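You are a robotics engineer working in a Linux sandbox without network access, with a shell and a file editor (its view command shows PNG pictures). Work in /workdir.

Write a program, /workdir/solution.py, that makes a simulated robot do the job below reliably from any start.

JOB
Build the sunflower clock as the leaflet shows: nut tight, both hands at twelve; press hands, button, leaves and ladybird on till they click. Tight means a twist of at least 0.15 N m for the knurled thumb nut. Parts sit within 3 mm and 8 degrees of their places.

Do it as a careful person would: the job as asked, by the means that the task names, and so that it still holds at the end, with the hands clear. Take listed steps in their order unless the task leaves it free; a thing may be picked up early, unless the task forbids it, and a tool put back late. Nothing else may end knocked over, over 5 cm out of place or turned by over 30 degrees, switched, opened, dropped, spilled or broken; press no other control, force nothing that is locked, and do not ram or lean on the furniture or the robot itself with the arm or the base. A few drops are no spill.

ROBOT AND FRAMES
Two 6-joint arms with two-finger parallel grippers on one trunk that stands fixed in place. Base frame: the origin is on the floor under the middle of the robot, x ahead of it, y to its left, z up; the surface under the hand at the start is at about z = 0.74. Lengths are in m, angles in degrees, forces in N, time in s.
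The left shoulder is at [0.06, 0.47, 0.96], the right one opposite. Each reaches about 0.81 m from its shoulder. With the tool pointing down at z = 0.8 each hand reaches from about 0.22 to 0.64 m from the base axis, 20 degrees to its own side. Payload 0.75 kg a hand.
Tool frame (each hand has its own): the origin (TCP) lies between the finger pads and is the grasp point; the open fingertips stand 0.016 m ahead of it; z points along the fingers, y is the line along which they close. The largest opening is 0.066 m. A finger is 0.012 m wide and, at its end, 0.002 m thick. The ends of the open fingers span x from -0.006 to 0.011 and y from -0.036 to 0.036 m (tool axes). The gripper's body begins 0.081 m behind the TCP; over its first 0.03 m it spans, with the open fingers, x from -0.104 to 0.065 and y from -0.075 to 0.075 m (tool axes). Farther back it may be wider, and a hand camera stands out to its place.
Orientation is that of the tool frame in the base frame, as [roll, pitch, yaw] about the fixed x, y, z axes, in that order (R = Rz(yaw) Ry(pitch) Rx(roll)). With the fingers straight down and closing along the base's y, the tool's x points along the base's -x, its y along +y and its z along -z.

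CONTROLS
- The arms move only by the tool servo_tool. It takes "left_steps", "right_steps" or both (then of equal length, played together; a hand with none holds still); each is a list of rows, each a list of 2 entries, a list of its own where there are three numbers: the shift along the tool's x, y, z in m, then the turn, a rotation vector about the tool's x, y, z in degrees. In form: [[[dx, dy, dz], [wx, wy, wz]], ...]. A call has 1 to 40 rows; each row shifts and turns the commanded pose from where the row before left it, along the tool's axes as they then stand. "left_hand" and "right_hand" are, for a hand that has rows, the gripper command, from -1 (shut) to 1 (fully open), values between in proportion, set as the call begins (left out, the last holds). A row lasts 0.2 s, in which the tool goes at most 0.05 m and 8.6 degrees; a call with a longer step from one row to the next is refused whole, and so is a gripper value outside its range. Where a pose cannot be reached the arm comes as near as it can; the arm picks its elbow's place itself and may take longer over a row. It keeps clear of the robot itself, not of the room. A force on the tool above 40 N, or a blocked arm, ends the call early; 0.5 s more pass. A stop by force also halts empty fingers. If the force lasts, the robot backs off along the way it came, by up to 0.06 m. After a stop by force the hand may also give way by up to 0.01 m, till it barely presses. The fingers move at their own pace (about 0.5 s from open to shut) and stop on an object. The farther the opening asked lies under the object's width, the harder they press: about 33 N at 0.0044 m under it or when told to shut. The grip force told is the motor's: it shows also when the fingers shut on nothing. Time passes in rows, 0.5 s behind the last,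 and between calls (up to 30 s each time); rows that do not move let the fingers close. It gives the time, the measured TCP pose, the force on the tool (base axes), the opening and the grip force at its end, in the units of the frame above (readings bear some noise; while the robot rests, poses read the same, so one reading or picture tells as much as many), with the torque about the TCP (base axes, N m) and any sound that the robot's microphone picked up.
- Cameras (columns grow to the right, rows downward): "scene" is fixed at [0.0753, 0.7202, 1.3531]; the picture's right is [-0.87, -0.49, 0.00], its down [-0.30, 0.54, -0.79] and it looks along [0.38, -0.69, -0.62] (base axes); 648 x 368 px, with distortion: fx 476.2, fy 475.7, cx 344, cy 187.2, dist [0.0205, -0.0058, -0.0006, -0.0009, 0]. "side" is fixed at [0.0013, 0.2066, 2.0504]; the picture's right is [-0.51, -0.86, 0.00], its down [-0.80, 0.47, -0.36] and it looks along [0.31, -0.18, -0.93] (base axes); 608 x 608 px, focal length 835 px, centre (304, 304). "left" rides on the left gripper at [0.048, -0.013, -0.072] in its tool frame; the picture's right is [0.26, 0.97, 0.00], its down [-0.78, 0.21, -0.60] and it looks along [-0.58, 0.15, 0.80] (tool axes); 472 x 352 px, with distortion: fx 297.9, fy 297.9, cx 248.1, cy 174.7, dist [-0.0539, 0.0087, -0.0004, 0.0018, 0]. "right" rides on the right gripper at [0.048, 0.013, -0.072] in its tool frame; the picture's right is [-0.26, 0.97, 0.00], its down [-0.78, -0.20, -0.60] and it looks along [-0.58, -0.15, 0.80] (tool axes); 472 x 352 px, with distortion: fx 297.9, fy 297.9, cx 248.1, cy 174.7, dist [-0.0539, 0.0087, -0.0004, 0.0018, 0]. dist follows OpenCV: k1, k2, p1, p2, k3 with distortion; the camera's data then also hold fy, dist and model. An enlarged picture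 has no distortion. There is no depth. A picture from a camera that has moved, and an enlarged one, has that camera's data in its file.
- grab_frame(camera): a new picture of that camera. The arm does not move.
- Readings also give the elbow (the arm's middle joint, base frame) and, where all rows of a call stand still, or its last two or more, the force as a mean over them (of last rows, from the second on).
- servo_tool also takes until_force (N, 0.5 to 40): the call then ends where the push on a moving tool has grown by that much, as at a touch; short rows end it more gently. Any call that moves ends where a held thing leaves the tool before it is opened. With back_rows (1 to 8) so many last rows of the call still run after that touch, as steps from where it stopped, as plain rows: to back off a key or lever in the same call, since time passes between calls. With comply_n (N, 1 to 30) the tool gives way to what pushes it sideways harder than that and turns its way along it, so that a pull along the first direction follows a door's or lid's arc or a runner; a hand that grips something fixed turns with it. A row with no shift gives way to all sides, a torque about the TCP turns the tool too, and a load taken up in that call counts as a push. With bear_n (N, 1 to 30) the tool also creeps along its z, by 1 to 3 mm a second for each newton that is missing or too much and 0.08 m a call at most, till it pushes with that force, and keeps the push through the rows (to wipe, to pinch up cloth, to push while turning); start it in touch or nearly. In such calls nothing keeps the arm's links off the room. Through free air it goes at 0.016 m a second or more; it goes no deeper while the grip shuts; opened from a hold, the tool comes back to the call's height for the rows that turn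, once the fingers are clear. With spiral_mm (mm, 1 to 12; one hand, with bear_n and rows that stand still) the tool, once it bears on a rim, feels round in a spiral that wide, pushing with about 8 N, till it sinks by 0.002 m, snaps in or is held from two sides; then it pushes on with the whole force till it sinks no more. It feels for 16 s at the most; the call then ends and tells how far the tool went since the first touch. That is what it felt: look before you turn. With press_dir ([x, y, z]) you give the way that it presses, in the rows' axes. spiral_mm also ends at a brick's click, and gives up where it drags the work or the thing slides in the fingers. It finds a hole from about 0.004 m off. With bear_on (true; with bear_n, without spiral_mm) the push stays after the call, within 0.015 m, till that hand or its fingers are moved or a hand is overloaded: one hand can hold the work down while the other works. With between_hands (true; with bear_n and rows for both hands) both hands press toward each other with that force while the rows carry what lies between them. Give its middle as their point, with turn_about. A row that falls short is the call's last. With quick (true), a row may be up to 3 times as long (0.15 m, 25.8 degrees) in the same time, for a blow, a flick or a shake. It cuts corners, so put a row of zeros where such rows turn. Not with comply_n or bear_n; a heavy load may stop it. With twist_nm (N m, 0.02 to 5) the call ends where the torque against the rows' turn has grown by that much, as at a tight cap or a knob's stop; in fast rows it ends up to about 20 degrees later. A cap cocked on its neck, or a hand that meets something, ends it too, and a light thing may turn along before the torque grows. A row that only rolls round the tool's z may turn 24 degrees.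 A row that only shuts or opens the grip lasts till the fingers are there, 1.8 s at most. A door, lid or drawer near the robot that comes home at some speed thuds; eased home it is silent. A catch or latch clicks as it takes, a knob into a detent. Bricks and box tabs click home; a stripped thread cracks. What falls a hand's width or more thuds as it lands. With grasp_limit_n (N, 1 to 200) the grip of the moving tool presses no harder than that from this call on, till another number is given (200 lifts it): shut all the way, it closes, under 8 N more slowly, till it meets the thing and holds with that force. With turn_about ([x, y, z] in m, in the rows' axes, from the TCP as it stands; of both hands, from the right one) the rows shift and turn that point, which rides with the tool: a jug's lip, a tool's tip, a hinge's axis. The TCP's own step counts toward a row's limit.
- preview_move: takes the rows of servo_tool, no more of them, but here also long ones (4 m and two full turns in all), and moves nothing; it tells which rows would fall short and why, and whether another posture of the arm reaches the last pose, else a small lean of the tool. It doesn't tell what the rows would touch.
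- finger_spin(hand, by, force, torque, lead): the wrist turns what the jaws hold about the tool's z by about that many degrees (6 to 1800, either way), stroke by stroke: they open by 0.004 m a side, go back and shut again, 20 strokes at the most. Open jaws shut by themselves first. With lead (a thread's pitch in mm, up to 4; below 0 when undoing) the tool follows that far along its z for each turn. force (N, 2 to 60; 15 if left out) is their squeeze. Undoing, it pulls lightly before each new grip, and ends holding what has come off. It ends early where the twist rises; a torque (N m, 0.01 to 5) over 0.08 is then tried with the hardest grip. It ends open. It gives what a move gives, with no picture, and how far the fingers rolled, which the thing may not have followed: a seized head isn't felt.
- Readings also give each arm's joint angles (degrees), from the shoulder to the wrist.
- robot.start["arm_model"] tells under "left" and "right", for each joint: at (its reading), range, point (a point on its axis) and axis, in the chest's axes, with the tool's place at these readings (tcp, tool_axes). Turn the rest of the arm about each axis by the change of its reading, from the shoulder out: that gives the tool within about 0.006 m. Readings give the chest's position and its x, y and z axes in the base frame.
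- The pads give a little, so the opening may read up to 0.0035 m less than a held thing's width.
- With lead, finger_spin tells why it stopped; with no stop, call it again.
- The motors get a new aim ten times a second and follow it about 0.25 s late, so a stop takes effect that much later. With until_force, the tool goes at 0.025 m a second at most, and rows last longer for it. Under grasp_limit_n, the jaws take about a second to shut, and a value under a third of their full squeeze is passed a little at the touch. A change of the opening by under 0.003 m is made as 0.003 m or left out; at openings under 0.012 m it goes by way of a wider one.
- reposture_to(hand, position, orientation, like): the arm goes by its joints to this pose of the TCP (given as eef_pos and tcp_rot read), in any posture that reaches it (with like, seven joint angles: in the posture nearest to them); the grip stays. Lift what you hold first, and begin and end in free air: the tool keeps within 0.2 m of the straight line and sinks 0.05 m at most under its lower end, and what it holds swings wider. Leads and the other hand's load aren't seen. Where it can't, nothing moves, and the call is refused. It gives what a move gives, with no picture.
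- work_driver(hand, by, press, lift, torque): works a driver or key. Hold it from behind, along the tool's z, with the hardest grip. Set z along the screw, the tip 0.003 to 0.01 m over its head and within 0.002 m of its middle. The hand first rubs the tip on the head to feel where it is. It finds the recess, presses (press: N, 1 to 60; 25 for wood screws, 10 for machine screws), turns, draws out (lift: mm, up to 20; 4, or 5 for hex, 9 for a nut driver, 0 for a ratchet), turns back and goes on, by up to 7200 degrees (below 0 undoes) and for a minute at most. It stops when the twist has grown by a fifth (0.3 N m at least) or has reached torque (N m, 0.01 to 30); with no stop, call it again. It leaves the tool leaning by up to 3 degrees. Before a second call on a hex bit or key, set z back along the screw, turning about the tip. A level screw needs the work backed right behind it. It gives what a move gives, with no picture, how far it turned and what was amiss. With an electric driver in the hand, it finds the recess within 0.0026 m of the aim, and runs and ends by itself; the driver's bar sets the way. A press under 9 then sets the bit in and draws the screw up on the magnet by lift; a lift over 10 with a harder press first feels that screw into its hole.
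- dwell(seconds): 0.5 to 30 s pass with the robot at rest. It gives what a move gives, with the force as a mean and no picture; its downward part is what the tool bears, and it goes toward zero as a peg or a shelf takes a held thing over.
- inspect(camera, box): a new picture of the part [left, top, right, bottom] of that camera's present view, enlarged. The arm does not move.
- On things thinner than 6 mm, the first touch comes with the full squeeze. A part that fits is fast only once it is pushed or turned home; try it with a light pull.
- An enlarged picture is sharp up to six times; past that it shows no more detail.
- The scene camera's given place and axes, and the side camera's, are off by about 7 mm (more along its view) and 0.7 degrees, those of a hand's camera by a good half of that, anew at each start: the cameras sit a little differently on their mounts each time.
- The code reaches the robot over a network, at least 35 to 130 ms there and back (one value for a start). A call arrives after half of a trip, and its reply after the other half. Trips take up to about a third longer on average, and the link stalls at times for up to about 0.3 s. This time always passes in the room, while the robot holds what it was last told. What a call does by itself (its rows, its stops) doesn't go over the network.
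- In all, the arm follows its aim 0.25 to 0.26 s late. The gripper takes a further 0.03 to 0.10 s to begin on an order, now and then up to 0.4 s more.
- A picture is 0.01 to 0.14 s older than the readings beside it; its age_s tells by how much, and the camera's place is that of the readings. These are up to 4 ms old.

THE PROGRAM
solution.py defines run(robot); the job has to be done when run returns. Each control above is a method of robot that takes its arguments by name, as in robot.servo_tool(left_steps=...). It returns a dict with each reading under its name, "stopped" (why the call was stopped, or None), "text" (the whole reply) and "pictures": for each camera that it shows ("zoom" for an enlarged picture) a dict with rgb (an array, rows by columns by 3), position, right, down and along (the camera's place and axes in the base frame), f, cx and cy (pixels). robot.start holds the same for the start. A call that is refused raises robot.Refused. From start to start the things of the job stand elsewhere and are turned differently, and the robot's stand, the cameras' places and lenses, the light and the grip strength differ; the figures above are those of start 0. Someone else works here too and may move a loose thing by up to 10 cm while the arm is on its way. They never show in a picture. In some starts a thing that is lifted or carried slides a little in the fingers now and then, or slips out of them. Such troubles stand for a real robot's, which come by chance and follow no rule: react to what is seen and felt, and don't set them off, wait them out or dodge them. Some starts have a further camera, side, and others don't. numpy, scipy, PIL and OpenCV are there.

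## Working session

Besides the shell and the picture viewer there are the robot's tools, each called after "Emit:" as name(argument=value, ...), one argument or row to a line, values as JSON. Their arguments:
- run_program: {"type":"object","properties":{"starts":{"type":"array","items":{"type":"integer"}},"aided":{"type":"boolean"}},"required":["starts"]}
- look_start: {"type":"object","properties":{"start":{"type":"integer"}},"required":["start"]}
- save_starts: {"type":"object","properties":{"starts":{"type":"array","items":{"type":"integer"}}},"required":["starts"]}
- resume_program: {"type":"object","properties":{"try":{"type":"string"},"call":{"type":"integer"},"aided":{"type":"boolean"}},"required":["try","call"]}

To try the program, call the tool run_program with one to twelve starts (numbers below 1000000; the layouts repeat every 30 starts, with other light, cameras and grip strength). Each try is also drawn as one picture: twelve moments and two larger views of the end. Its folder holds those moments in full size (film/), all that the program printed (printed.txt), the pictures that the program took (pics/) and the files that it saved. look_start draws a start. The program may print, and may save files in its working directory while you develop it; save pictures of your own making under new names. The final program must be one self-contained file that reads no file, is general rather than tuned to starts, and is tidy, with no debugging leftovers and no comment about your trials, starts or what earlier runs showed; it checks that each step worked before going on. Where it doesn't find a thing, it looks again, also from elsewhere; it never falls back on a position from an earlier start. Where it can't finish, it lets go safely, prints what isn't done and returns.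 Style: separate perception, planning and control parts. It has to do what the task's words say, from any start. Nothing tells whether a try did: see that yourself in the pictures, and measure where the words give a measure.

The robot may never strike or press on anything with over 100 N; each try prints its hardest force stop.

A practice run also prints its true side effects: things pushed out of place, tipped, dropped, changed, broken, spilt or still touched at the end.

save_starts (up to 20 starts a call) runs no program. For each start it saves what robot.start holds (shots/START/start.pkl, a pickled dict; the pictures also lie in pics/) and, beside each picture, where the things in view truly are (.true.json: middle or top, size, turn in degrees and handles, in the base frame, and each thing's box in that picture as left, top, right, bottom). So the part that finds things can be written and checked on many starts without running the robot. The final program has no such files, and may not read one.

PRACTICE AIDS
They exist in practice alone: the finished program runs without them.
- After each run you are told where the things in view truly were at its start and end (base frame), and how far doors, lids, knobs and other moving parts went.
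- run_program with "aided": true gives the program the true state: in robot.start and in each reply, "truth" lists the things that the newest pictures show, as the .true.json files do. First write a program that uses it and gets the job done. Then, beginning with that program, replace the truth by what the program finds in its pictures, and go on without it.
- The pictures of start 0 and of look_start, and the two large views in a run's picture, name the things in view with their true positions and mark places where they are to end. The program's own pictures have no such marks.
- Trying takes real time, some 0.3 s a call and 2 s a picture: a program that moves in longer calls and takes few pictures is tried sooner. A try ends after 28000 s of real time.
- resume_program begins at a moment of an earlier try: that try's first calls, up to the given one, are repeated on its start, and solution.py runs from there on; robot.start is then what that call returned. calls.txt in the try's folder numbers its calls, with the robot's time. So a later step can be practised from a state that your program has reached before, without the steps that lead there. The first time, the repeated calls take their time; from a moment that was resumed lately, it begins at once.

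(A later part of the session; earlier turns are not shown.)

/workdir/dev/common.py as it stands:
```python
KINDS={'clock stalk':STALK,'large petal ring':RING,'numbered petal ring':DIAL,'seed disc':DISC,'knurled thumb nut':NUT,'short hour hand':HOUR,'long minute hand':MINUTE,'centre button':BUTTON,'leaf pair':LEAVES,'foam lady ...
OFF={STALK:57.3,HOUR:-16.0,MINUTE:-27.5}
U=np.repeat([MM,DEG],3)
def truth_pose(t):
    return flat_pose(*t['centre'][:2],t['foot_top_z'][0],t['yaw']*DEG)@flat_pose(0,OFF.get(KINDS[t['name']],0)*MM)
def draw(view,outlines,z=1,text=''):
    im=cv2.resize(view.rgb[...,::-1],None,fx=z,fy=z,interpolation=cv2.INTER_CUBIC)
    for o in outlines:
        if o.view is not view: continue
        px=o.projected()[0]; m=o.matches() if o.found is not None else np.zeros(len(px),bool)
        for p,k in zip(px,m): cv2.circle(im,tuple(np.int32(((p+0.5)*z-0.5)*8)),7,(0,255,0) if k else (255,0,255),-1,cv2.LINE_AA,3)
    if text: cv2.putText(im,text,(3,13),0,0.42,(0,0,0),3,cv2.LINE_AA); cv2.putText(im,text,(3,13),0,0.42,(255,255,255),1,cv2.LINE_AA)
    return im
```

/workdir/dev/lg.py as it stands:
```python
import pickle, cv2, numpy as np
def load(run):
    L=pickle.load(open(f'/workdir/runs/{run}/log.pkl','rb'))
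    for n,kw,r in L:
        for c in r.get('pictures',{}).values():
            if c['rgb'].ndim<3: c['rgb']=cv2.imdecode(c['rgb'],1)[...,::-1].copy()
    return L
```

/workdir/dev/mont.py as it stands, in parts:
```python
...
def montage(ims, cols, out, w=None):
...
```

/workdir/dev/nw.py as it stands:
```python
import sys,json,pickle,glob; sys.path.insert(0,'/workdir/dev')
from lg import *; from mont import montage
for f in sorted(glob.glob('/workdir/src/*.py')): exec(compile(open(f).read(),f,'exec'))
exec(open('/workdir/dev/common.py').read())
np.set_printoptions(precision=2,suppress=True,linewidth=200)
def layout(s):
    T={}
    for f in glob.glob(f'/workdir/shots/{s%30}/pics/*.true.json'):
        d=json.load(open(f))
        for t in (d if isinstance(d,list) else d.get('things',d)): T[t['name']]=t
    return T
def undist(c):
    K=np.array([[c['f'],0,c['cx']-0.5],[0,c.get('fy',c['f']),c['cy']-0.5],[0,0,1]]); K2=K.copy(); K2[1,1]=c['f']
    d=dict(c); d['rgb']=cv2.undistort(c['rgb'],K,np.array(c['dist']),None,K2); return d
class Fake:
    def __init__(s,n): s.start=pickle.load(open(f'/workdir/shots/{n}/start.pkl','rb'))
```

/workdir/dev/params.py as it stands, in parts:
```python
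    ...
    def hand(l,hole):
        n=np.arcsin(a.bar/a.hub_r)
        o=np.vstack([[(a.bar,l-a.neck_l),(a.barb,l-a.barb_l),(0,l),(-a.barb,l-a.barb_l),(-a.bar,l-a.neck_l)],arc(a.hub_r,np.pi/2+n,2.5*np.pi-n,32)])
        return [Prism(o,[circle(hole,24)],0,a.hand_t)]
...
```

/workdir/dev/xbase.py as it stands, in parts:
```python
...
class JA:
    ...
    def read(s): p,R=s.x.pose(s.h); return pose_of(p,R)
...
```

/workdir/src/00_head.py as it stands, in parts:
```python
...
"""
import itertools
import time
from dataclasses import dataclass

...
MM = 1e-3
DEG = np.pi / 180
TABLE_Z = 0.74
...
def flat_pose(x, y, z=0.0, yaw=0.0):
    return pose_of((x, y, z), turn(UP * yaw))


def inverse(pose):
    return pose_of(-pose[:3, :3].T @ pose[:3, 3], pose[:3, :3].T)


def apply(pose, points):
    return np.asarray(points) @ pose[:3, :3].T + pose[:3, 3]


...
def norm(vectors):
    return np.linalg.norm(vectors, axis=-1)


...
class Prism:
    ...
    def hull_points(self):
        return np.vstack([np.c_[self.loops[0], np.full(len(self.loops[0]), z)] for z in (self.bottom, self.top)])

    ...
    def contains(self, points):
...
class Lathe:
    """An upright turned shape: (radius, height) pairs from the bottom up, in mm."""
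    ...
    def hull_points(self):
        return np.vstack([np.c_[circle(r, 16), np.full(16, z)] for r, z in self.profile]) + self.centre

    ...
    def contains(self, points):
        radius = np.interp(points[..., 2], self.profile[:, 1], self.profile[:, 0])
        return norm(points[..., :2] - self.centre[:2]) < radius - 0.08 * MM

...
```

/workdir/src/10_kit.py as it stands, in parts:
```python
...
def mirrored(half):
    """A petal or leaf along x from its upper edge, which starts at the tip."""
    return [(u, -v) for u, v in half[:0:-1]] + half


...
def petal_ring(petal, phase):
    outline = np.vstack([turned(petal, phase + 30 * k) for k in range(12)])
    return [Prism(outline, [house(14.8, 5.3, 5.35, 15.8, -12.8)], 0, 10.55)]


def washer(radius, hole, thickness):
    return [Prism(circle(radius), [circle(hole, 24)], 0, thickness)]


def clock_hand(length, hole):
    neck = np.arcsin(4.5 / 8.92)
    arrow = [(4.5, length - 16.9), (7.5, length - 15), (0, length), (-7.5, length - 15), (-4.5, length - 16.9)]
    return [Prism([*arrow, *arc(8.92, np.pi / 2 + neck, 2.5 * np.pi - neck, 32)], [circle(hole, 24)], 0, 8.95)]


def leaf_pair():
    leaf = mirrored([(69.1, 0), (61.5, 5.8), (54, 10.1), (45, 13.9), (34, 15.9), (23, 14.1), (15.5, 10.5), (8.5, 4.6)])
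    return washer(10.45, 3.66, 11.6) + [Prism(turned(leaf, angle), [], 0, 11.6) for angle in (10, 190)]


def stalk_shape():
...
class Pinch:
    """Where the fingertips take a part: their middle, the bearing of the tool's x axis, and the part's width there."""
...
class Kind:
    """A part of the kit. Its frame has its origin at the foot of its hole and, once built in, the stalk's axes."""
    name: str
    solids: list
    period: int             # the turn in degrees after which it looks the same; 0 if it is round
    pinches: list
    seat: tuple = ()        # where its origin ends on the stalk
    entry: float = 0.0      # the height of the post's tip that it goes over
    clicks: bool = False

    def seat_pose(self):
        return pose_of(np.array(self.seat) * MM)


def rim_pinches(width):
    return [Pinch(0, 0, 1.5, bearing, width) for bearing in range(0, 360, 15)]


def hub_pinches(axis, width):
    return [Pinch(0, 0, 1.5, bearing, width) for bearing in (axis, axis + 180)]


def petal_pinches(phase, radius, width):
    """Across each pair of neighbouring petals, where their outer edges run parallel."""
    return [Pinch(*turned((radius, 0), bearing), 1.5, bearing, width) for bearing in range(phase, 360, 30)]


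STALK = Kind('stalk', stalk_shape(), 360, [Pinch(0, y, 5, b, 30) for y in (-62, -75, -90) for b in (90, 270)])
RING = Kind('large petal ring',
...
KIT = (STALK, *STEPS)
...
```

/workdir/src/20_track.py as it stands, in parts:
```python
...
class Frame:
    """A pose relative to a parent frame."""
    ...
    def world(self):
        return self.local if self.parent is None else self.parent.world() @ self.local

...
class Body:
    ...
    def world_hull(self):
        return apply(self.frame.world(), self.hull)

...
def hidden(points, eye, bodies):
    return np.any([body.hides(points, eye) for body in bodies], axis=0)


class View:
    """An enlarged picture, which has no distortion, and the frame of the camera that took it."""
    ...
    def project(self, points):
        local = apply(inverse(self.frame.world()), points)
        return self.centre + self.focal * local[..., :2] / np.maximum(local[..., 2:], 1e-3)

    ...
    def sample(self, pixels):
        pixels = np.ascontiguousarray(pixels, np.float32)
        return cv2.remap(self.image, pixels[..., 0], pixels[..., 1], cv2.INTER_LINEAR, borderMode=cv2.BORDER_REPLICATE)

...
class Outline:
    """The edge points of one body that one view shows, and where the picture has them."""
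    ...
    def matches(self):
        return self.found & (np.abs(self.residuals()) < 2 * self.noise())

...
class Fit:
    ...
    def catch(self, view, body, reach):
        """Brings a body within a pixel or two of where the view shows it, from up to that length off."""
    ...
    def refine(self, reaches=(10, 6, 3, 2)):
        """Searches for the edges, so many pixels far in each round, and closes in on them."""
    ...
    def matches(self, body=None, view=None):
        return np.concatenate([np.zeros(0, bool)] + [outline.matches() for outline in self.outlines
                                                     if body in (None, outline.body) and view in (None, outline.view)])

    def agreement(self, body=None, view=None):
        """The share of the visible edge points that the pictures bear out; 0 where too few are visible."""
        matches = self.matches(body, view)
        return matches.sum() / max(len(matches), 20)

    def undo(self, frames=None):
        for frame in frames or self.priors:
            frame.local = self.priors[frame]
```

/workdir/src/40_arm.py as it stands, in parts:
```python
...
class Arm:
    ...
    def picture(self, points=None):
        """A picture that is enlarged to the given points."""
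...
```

```bash
cd /workdir && cat > src/22_colour.py <<'E'


# =============================================================================
# Perception: spotting parts by their colour
# =============================================================================

# Colours as multiples of the table's red, green and blue, which takes out the light and the camera's cast.
COLOURS = {
    'table': [(1, 1, 1), (0.6, 0.6, 0.6)],
    'dark': [(0.15, 0.15, 0.15)],
    'white': [(1.6, 1.75, 1.9)],
    'green': [(0.4, 0.88, 0.69)],
    'orange': [(1.48, 0.95, 0.47)],
    'yellow': [(1.47, 1.34, 0.45)],
    'brown': [(0.69, 0.55, 0.47), (0.45, 0.33, 0.3)],
    'ochre': [(1.14, 1.03, 0.66), (1.55, 1.55, 1.02)],
    'red': [(1.14, 0.4, 0.47)],
    'blue': [(0.34, 0.56, 1.38)],
    'slate': [(0.5, 0.7, 1.0)],
}
PLAIN = ('table', 'dark', 'white')

CELL = 1.5 * MM
MAP_CORNER, MAP_SHAPE = np.array([0.1, -0.5]), (760, 440)


def cell_centres(mask, corner=(0, 0)):
    return MAP_CORNER + (np.argwhere(mask)[:, ::-1] + corner) * CELL


def disc_mask(radius):
    return cv2.getStructuringElement(cv2.MORPH_ELLIPSE, (2 * round(radius / CELL) + 1,) * 2)


def colour_features(rgb):
    red, green, blue = np.moveaxis(np.log(np.asarray(rgb, np.float32) + 0.05), -1, 0)
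    return np.stack([red - green, blue - green, 0.3 * green], -1)


def table_colour(view):
    """The commonest light colour that the view has where the kit lies."""
    points = [(x, y, TABLE_Z) for x in np.arange(0.28, 0.55, 0.01) for y in np.arange(-0.2, 0.35, 0.01)]
    pixels = view.project(np.array(points))
    colours = view.sample(pixels[view.inside(pixels)][None])[0]
    colours = colours[colours.min(1) > 50]
    features = colour_features(colours / 128)
    alike = norm(features[:, None] - features) < 0.06
    return np.median(colours[alike[alike.sum(1).argmax()]], axis=0)


class ColourView:
    """A view with a colour's name for each pixel."""

    def __init__(self, view, table):
        self.view = view
        names, samples = zip(*[(name, sample) for name in COLOURS for sample in COLOURS[name]])
        features = colour_features(view.image / table)
        self.names = np.array(names)
        self.labels = np.argmin([((features - f) ** 2).sum(-1) for f in colour_features(samples)], axis=0)

    def mask(self, colours):
        return np.isin(self.names, colours)[self.labels].astype(np.uint8)

    def from_above(self, mask, height):
        """The mask on the map of the table, for things of that height."""
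        to_camera = inverse(self.view.frame.world())
        plane = to_camera[:3] @ np.array([[CELL, 0, MAP_CORNER[0]], [0, CELL, MAP_CORNER[1]],
                                          [0, 0, TABLE_Z + height], [0, 0, 1]])
        lens = np.array([[self.view.focal, 0, self.view.centre[0]], [0, self.view.focal, self.view.centre[1]], [0, 0, 1]])
        top = cv2.warpPerspective(mask * np.float32(1), lens @ plane, MAP_SHAPE[::-1],
                                  flags=cv2.INTER_LINEAR | cv2.WARP_INVERSE_MAP)
        rows, columns = np.ogrid[:MAP_SHAPE[0], :MAP_SHAPE[1]]
        depth = plane[2, 0] * columns + plane[2, 1] * rows + plane[2, 2]
        return ((top > 0.5) & (depth > 0) & (depth < 0.65)).astype(np.uint8)

    def candidates(self, kind):
        """Poses on the table where the part's colour has about its shape, with their merit, the best first."""
        top = self.from_above(self.mask(kind.colours), 0.8 * kind.solids[0].top)
        stencils = stencils_of(kind)
        reach = len(stencils[0][1]) // 2
        area = (stencils[0][1] > 0).sum()
        count, _, boxes, _ = cv2.connectedComponentsWithStats(cv2.dilate(top, disc_mask(CELL)))
        padded = np.pad(np.float32(top), 2 * reach)
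        found = []
        for left, upper, width, height, size in boxes[1:]:
            if size > 0.45 * area:
                margin = reach // 3
                window = padded[upper + reach - margin:upper + height + 3 * reach + margin,
                                left + reach - margin:left + width + 3 * reach + margin]
                peaks = [(*cv2.minMaxLoc(cv2.matchTemplate(window, stencil, cv2.TM_CCORR))[1::2], yaw)
                         for yaw, stencil in stencils]
                merit, cell, yaw = max(peaks)
                found.append((merit, flat_pose(*MAP_CORNER + (np.add(cell, (left, upper)) - margin) * CELL, TABLE_Z, yaw)))
        return sorted([item for item in found if item[0] > 0.35], key=lambda item: -item[0])

    def share(self, body, colours, hiders):
        """How much of the body's visible top has one of the colours."""
        points = apply(body.frame.world(), body.kind.skin)
        pixels = self.view.project(points)
        shown = self.view.inside(pixels) & ~hidden(points, self.view.eye(), hiders)
        columns, rows = np.round(pixels[shown]).astype(int).T
        return self.mask(colours)[rows, columns].sum() / max(shown.sum(), 1)


@functools.lru_cache(maxsize=None)
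def stencils_of(kind):
    """For some turns of the part, weights that count for its footprint and against what lies round it."""
    reach = int((norm(kind.skin[:, :2]).max() + 10 * MM) / CELL)
    grid = np.dstack([*np.meshgrid(*[np.arange(-reach, reach + 1) * CELL] * 2), np.full((2 * reach + 1,) * 2, MM)])
    period = 30 if len(kind.lookalikes) > 1 else kind.period
    stencils = []
    for yaw in np.arange(0, max(period, 1), min(10, max(period, 1) / 6 if period else 10)) * DEG:
        points = apply(flat_pose(0, 0, 0, -yaw), grid)
        inside = np.any([solid.contains(points) for solid in kind.solids], axis=0).astype(np.uint8)
        around = cv2.dilate(inside, disc_mask(8 * MM)) - cv2.dilate(inside, disc_mask(2 * MM))
        stencils.append((yaw, np.float32(inside / inside.sum() - around / around.sum())))
    return stencils
E
cat > src/25_scene.py <<'E'


# =============================================================================
# Perception: what is where
# =============================================================================

class Part(Body):
    """A part of the kit. Its frame rides on nothing while it lies loose, else on a hand or on the stalk."""

    def __init__(self, kind, pose):
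        super().__init__(kind.solids, Frame(pose))
        self.kind = kind
        self.certainty = 0.0

    @property
    def pose(self):
        return self.frame.world()

    def surroundings(self, margin):
        hull = self.world_hull()
        return np.vstack([hull + margin * way for way in np.vstack([np.eye(3), -np.eye(3)])[[0, 1, 3, 4]]])


FIXED = 1e-3


def lying(shift, turn_by):
    """The slack of a thing that lies flat."""
    return [shift, shift, FIXED, FIXED, FIXED, turn_by]


def loose(shift, turn_by):
    return [shift] * 3 + [turn_by] * 3


class Scene:
    """The parts and the other things on the table, as the hands' cameras show them."""

    def __init__(self, arms):
        self.arms = arms
        self.parts = {}
        self.table_colours = {}
        self.surveys = []
        self.strangers = np.zeros((0, 2))

    def hiders(self):
        return [*self.parts.values(), *(body for arm in self.arms for body in (arm.palm, *arm.fingers.values()))]

    def riding(self, frame):
        return [part for part in self.parts.values() if part.frame.parent is frame]

    def colour_view(self, arm, view):
        if arm not in self.table_colours:
            self.table_colours[arm] = table_colour(view)
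        return ColourView(view, self.table_colours[arm])

    def calibrate(self, arm, slack=4.0):
        """Finds how the camera sits on the hand from where it sees the fingers; returns how well they fit."""
        fingers = list(arm.fingers.values())
        view = arm.picture()
        fit = Fit([view], fingers, self.hiders(), {arm.camera: loose(slack, 0.1 * slack)})
        if slack > 1:
            fit.catch(view, fingers[0], 0.012).refine((20, 12, 8))
        if fit.refine((5, 3, 2)).agreement() < 0.75:
            fit.undo()
            return False
        return True

    def spot(self, arm, kinds):
        """Looks for these parts in what the hand's camera shows now, and keeps the likeliest of each."""
        colours = self.colour_view(arm, arm.picture())
        for kind in kinds:
            for merit, pose in colours.candidates(kind)[:3]:
                known = self.parts.pop(kind, None)
                same = known and norm(known.pose[:2, 3] - pose[:2, 3]) < 0.025
                taken = any(norm(apply(p.pose, p.kind.skin)[:, :2] - pose[:2, 3]).min() < 6 * MM
                            for p in self.parts.values() if p.certainty > 0.75 and p.kind is not STALK)
                part = None if taken or (same and known.certainty > 0.8) else self.examine(arm, kind, pose)
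                best = max(filter(None, (known, part)), key=lambda p: p.certainty, default=None)
                if best:
                    self.parts[kind] = best
        colours.view.frame = Frame(arm.camera.world())
        return colours

    def examine(self, arm, kind, pose):
        """The part, if an enlarged picture bears it out near that pose."""
        part = Part(kind, pose)
        view = arm.picture(part.surroundings(0.015))
        hiders, tool = self.hiders() + [part], arm.pose
        slack = {part.frame: lying(10, 10), arm.tool: [1, 1, 2, 2, 2, FIXED] if part.radius > 0.05 else loose(0.3, 0.2)}
        Fit([view], [part], hiders, slack).catch(view, part, 0.012).refine((14, 10, 6, 4))
        trials, found = [], part.pose
        for other in (np.eye(4), *kind.lookalikes):
            part.frame.local = found @ other
            fit = Fit([view], [part], hiders, {part.frame: lying(3, 3)}).refine((6, 3))
            trials.append((fit.agreement(), part.pose))
        part.frame.local = max(trials, key=lambda trial: trial[0])[1]
        fit = Fit([view], [part], hiders, slack).refine((4, 2))
        shown = len(fit.matches()) / max(len(Outline(view, part, [part]).points), 1)
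        colour = self.colour_view(arm, view).share(part, kind.colours, hiders)
        part.certainty = fit.agreement() * min(1, 0.3 + shown) * min(1, 0.4 + colour)
        if part.certainty < 0.55:
            arm.tool.local = tool
            return None
        return part

    def map_strangers(self, views):
        """Notes where coloured things stand that are no part of the kit."""
        vivid, bare = np.zeros(MAP_SHAPE, bool), np.zeros(MAP_SHAPE, bool)
        for colours in views:
            mask = 1 - colours.mask(PLAIN)
            _, blobs = cv2.connectedComponents(mask)
            pixels = colours.view.project(np.vstack([apply(p.pose, p.kind.skin) for p in self.parts.values()]))
            columns, rows = np.round(pixels[colours.view.inside(pixels)]).astype(int).T
            mask[np.isin(blobs, blobs[rows, columns])] = 0
            vivid |= cv2.morphologyEx(colours.from_above(mask, 0), cv2.MORPH_OPEN, disc_mask(5 * MM)) > 0
            bare |= cv2.erode(colours.from_above(colours.mask(['table']), 0), disc_mask(8 * MM)) > 0
        self.strangers = cell_centres((vivid & ~bare)[::4, ::4].repeat(1, 0)) * 4 - 3 * MAP_CORNER

    def sight(self, arm, part, doubt):
        """Measures a part on the table, which may be that far off, and the hand's pose with it."""
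        view = arm.picture(part.surroundings(doubt + 5 * MM))
        fit = Fit([view], [part], self.hiders(), {part.frame: lying(doubt / MM, 3), arm.tool: [1, 1, 2, 1, 1, 0.3]})
        if doubt > 3 * MM:
            fit.catch(view, part, doubt)
        return self.keep(fit.refine((12, 8, 4, 2)), part)

    def sight_held(self, arm, part, doubt):
        """Measures how a part sits in the hand."""
        view = arm.picture(part.surroundings(doubt + 3 * MM))
        fit = Fit([view], [part], self.hiders(), {part.frame: loose(doubt / MM, 1.5 * doubt / MM)})
        return self.keep(fit.catch(view, part, doubt).refine((14, 10, 6, 4, 2)), part)

    @staticmethod
    def keep(fit, part):
        if fit.agreement(part) < 0.5:
            fit.undo()
            return False
        return True
E
python3 - <<'E'
s=open('/workdir/src/10_kit.py').read()
s=s.replace('''    name: str
    solids: list
    period: int             # the turn in degrees after which it looks the same; 0 if it is round
    pinches: list
''','''    name: str
    colours: tuple
    solids: list
    period: int             # the turn in degrees after which it looks the same; 0 if it is round
    pinches: list
''').replace('''    clicks: bool = False

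''','''    clicks: bool = False
    lookalikes: tuple = ()  # other poses in which its outline is nearly the same

    @functools.cached_property
    def skin(self):
        """Points spread over its upper side."""
        hull = np.vstack([solid.hull_points() for solid in self.solids])
        spacing = max(2 * MM, np.ptp(hull[:, :2], axis=0).max() / 40)
        axes = [np.arange(low + spacing / 2, high, spacing) for low, high in zip(hull.min(0)[:2], hull.max(0)[:2])]
        heights = np.arange(0.5 * MM, 0.05, 0.5 * MM)
        grid = np.stack(np.meshgrid(*axes, heights), -1).reshape(-1, len(heights), 3)
        filled = np.any([s.contains(grid) & (heights > s.bottom) & (heights < s.top) for s in self.solids], axis=0)
        return np.c_[grid[:, 0, :2], (filled * heights).max(1) + 0.7 * MM][filled.any(1)]

''')
a=s.index("STALK = Kind("); b=s.index("STEPS =")
s=s[:a]+'''PETAL_TURNS = tuple(flat_pose(0, 0, 0, angle * DEG) for angle in range(30, 360, 30))

STALK = Kind('stalk', ('green',), stalk_shape(), 360,
             [Pinch(0, y, 5, bearing, 30) for y in (-62, -75, -92) for bearing in (90, 270)]
             + [Pinch(0, -3, 25, bearing, 28) for bearing in (90, 270)]
             + [Pinch(0, 1, 25, bearing, 26) for bearing in (0, 180)])
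RING = Kind('large petal ring', ('orange',),
            petal_ring(mirrored([(81.9, 0), (72.8, 7.4), (60.7, 11.7), (49.3, 12.4), (38.4, 9.6)]), 15),
            360, petal_pinches(0, 60, 54), (0, 0, 22), 94.4, lookalikes=PETAL_TURNS)
DIAL = Kind('numbered petal ring', ('yellow',),
            petal_ring(mirrored([(73.9, 0), (65.75, 7.5), (54.8, 11.65), (46, 12.3)])[:-1], 0),
            360, petal_pinches(15, 54, 51), (0, 0, 32.6), 94.4, lookalikes=PETAL_TURNS)
DISC = Kind('seed disc', ('brown', 'orange', 'ochre'), washer(27.9, 4.68, 11.6), 0, rim_pinches(56), (0, 0, 43.2), 94.4)
NUT = Kind('thumb nut', ('ochre', 'white', 'yellow'), washer(12.86, 4.53, 9.6), 0, rim_pinches(26), (0, 0, 54.8), 94.4)
HOUR = Kind('hour hand', ('red',), clock_hand(40.9, 3.02), 360, hub_pinches(90, 18), (0, 0, 66), 94.4,
            clicks=True, lookalikes=(flat_pose(0, 32 * MM, 0, np.pi),))
MINUTE = Kind('minute hand', ('blue',), clock_hand(63.9, 2.31), 360, hub_pinches(90, 18), (0, 0, 78), 94.4,
              clicks=True, lookalikes=(flat_pose(0, 55 * MM, 0, np.pi),))
BUTTON = Kind('button', ('ochre', 'yellow'), [Lathe([(7.47, 0), (7.47, 8.3), (5.7, 11.5), (2.8, 13.5), (0.2, 14)])],
              0, rim_pinches(15), (0, 0, 88), 94.4, clicks=True)
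LEAVES = Kind('leaves', ('green',), leaf_pair(), 180, hub_pinches(10, 21), (0, -112, 22), 30.8, clicks=True)
LADYBIRD = Kind('ladybird', ('red',), [Lathe([(11.6, 0), (11.6, 9.3), (10.15, 13.4), (6.7, 16.5), (0.2, 17.6)])],
                0, rim_pinches(23), (0, -144, 22), 30.8, clicks=True)
'''+s[b:]
open('/workdir/src/10_kit.py','w').write(s)
s=open('/workdir/src/00_head.py').read()
s=s.replace("import itertools\nimport time\n","import functools\nimport itertools\n")
open('/workdir/src/00_head.py','w').write(s)
E
cat > tmp/c2.py <<'E'
exec(open('/workdir/dev/nw.py').read())
import time
PAL=np.array([(150,170,190),(120,135,150),(0,0,0),(255,255,255),(0,160,0),(0,130,255),(0,255,255),(30,60,110),(20,40,80),(0,150,180),(80,200,220),(0,0,255),(255,0,0),(160,120,90)],np.uint8)
ims=[]; st={k.name:[] for k in KIT}; t0=time.time()
for s in range(40):
    r=Fake(s); T={KINDS[n]:truth_pose(t) for n,t in layout(s).items() if n in KINDS}
    for h in ('left','right'):
        a=Arm(r,h); v=View(undist(a.lens),a.camera); cv=ColourView(v,table_colour(v))
        if s in (1,4,8,11): ims.append(PAL[cv.labels])
        for k in KIT:
            c=cv.candidates(k); d=[norm(p[:2,3]-T[k][:2,3]) for m,p in c]
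            good=[i for i,x in enumerate(d) if x<0.045]
            vis=v.inside(v.project(apply(T[k],k.skin)),25).all() and not hidden(apply(T[k],k.skin),v.eye(),list(a.fingers.values())).any()
            st[k.name].append((vis,good[0] if good else -1,c[good[0]][0] if good else 0,len(c)-len(good)))
print(time.time()-t0)
for n,a in st.items():
    a=np.array(a,float); v=a[a[:,0]>0]; print(f'{n:22s} visible',len(v),'missed',(v[:,1]<0).sum(),'not first',(v[:,1]>0).sum(),'merit',np.percentile(v[:,2],[0,20,50]) if len(v) else '','found overall',(a[:,1]>=0).sum(),'false/view',a[:,3].mean())
montage(ims,4,'tmp/a.png')
E
time python3 tmp/c2.py
```

```text
17.285876274108887
stalk                  visible 0 missed 0 not first 0 merit  found overall 39 false/view 0.05
large petal ring       visible 21 missed 1 not first 0 merit [0.   0.64 0.85] found overall 37 false/view 0.0125
numbered petal ring    visible 34 missed 0 not first 0 merit [0.43 0.71 0.85] found overall 40 false/view 0.0
seed disc              visible 14 missed 0 not first 0 merit [0.64 0.75 0.92] found overall 37 false/view 1.0375
thumb nut              visible 17 missed 0 not first 0 merit [0.75 0.84 0.87] found overall 39 false/view 2.975
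hour hand              visible 12 missed 0 not first 0 merit [0.9  0.92 0.95] found overall 24 false/view 1.25
minute hand            visible 19 missed 0 not first 0 merit [0.85 0.87 0.93] found overall 30 false/view 0.0125
button                 visible 16 missed 0 not first 0 merit [0.84 0.88 0.95] found overall 23 false/view 3.1625
leaves                 visible 6 missed 0 not first 0 merit [0.76 0.76 0.78] found overall 26 false/view 0.8375
ladybird               visible 19 missed 1 not first 1 merit [0.   0.87 0.91] found overall 27 false/view 1.275
real	0m17.609s
user	0m18.471s
sys	0m0.617s
```

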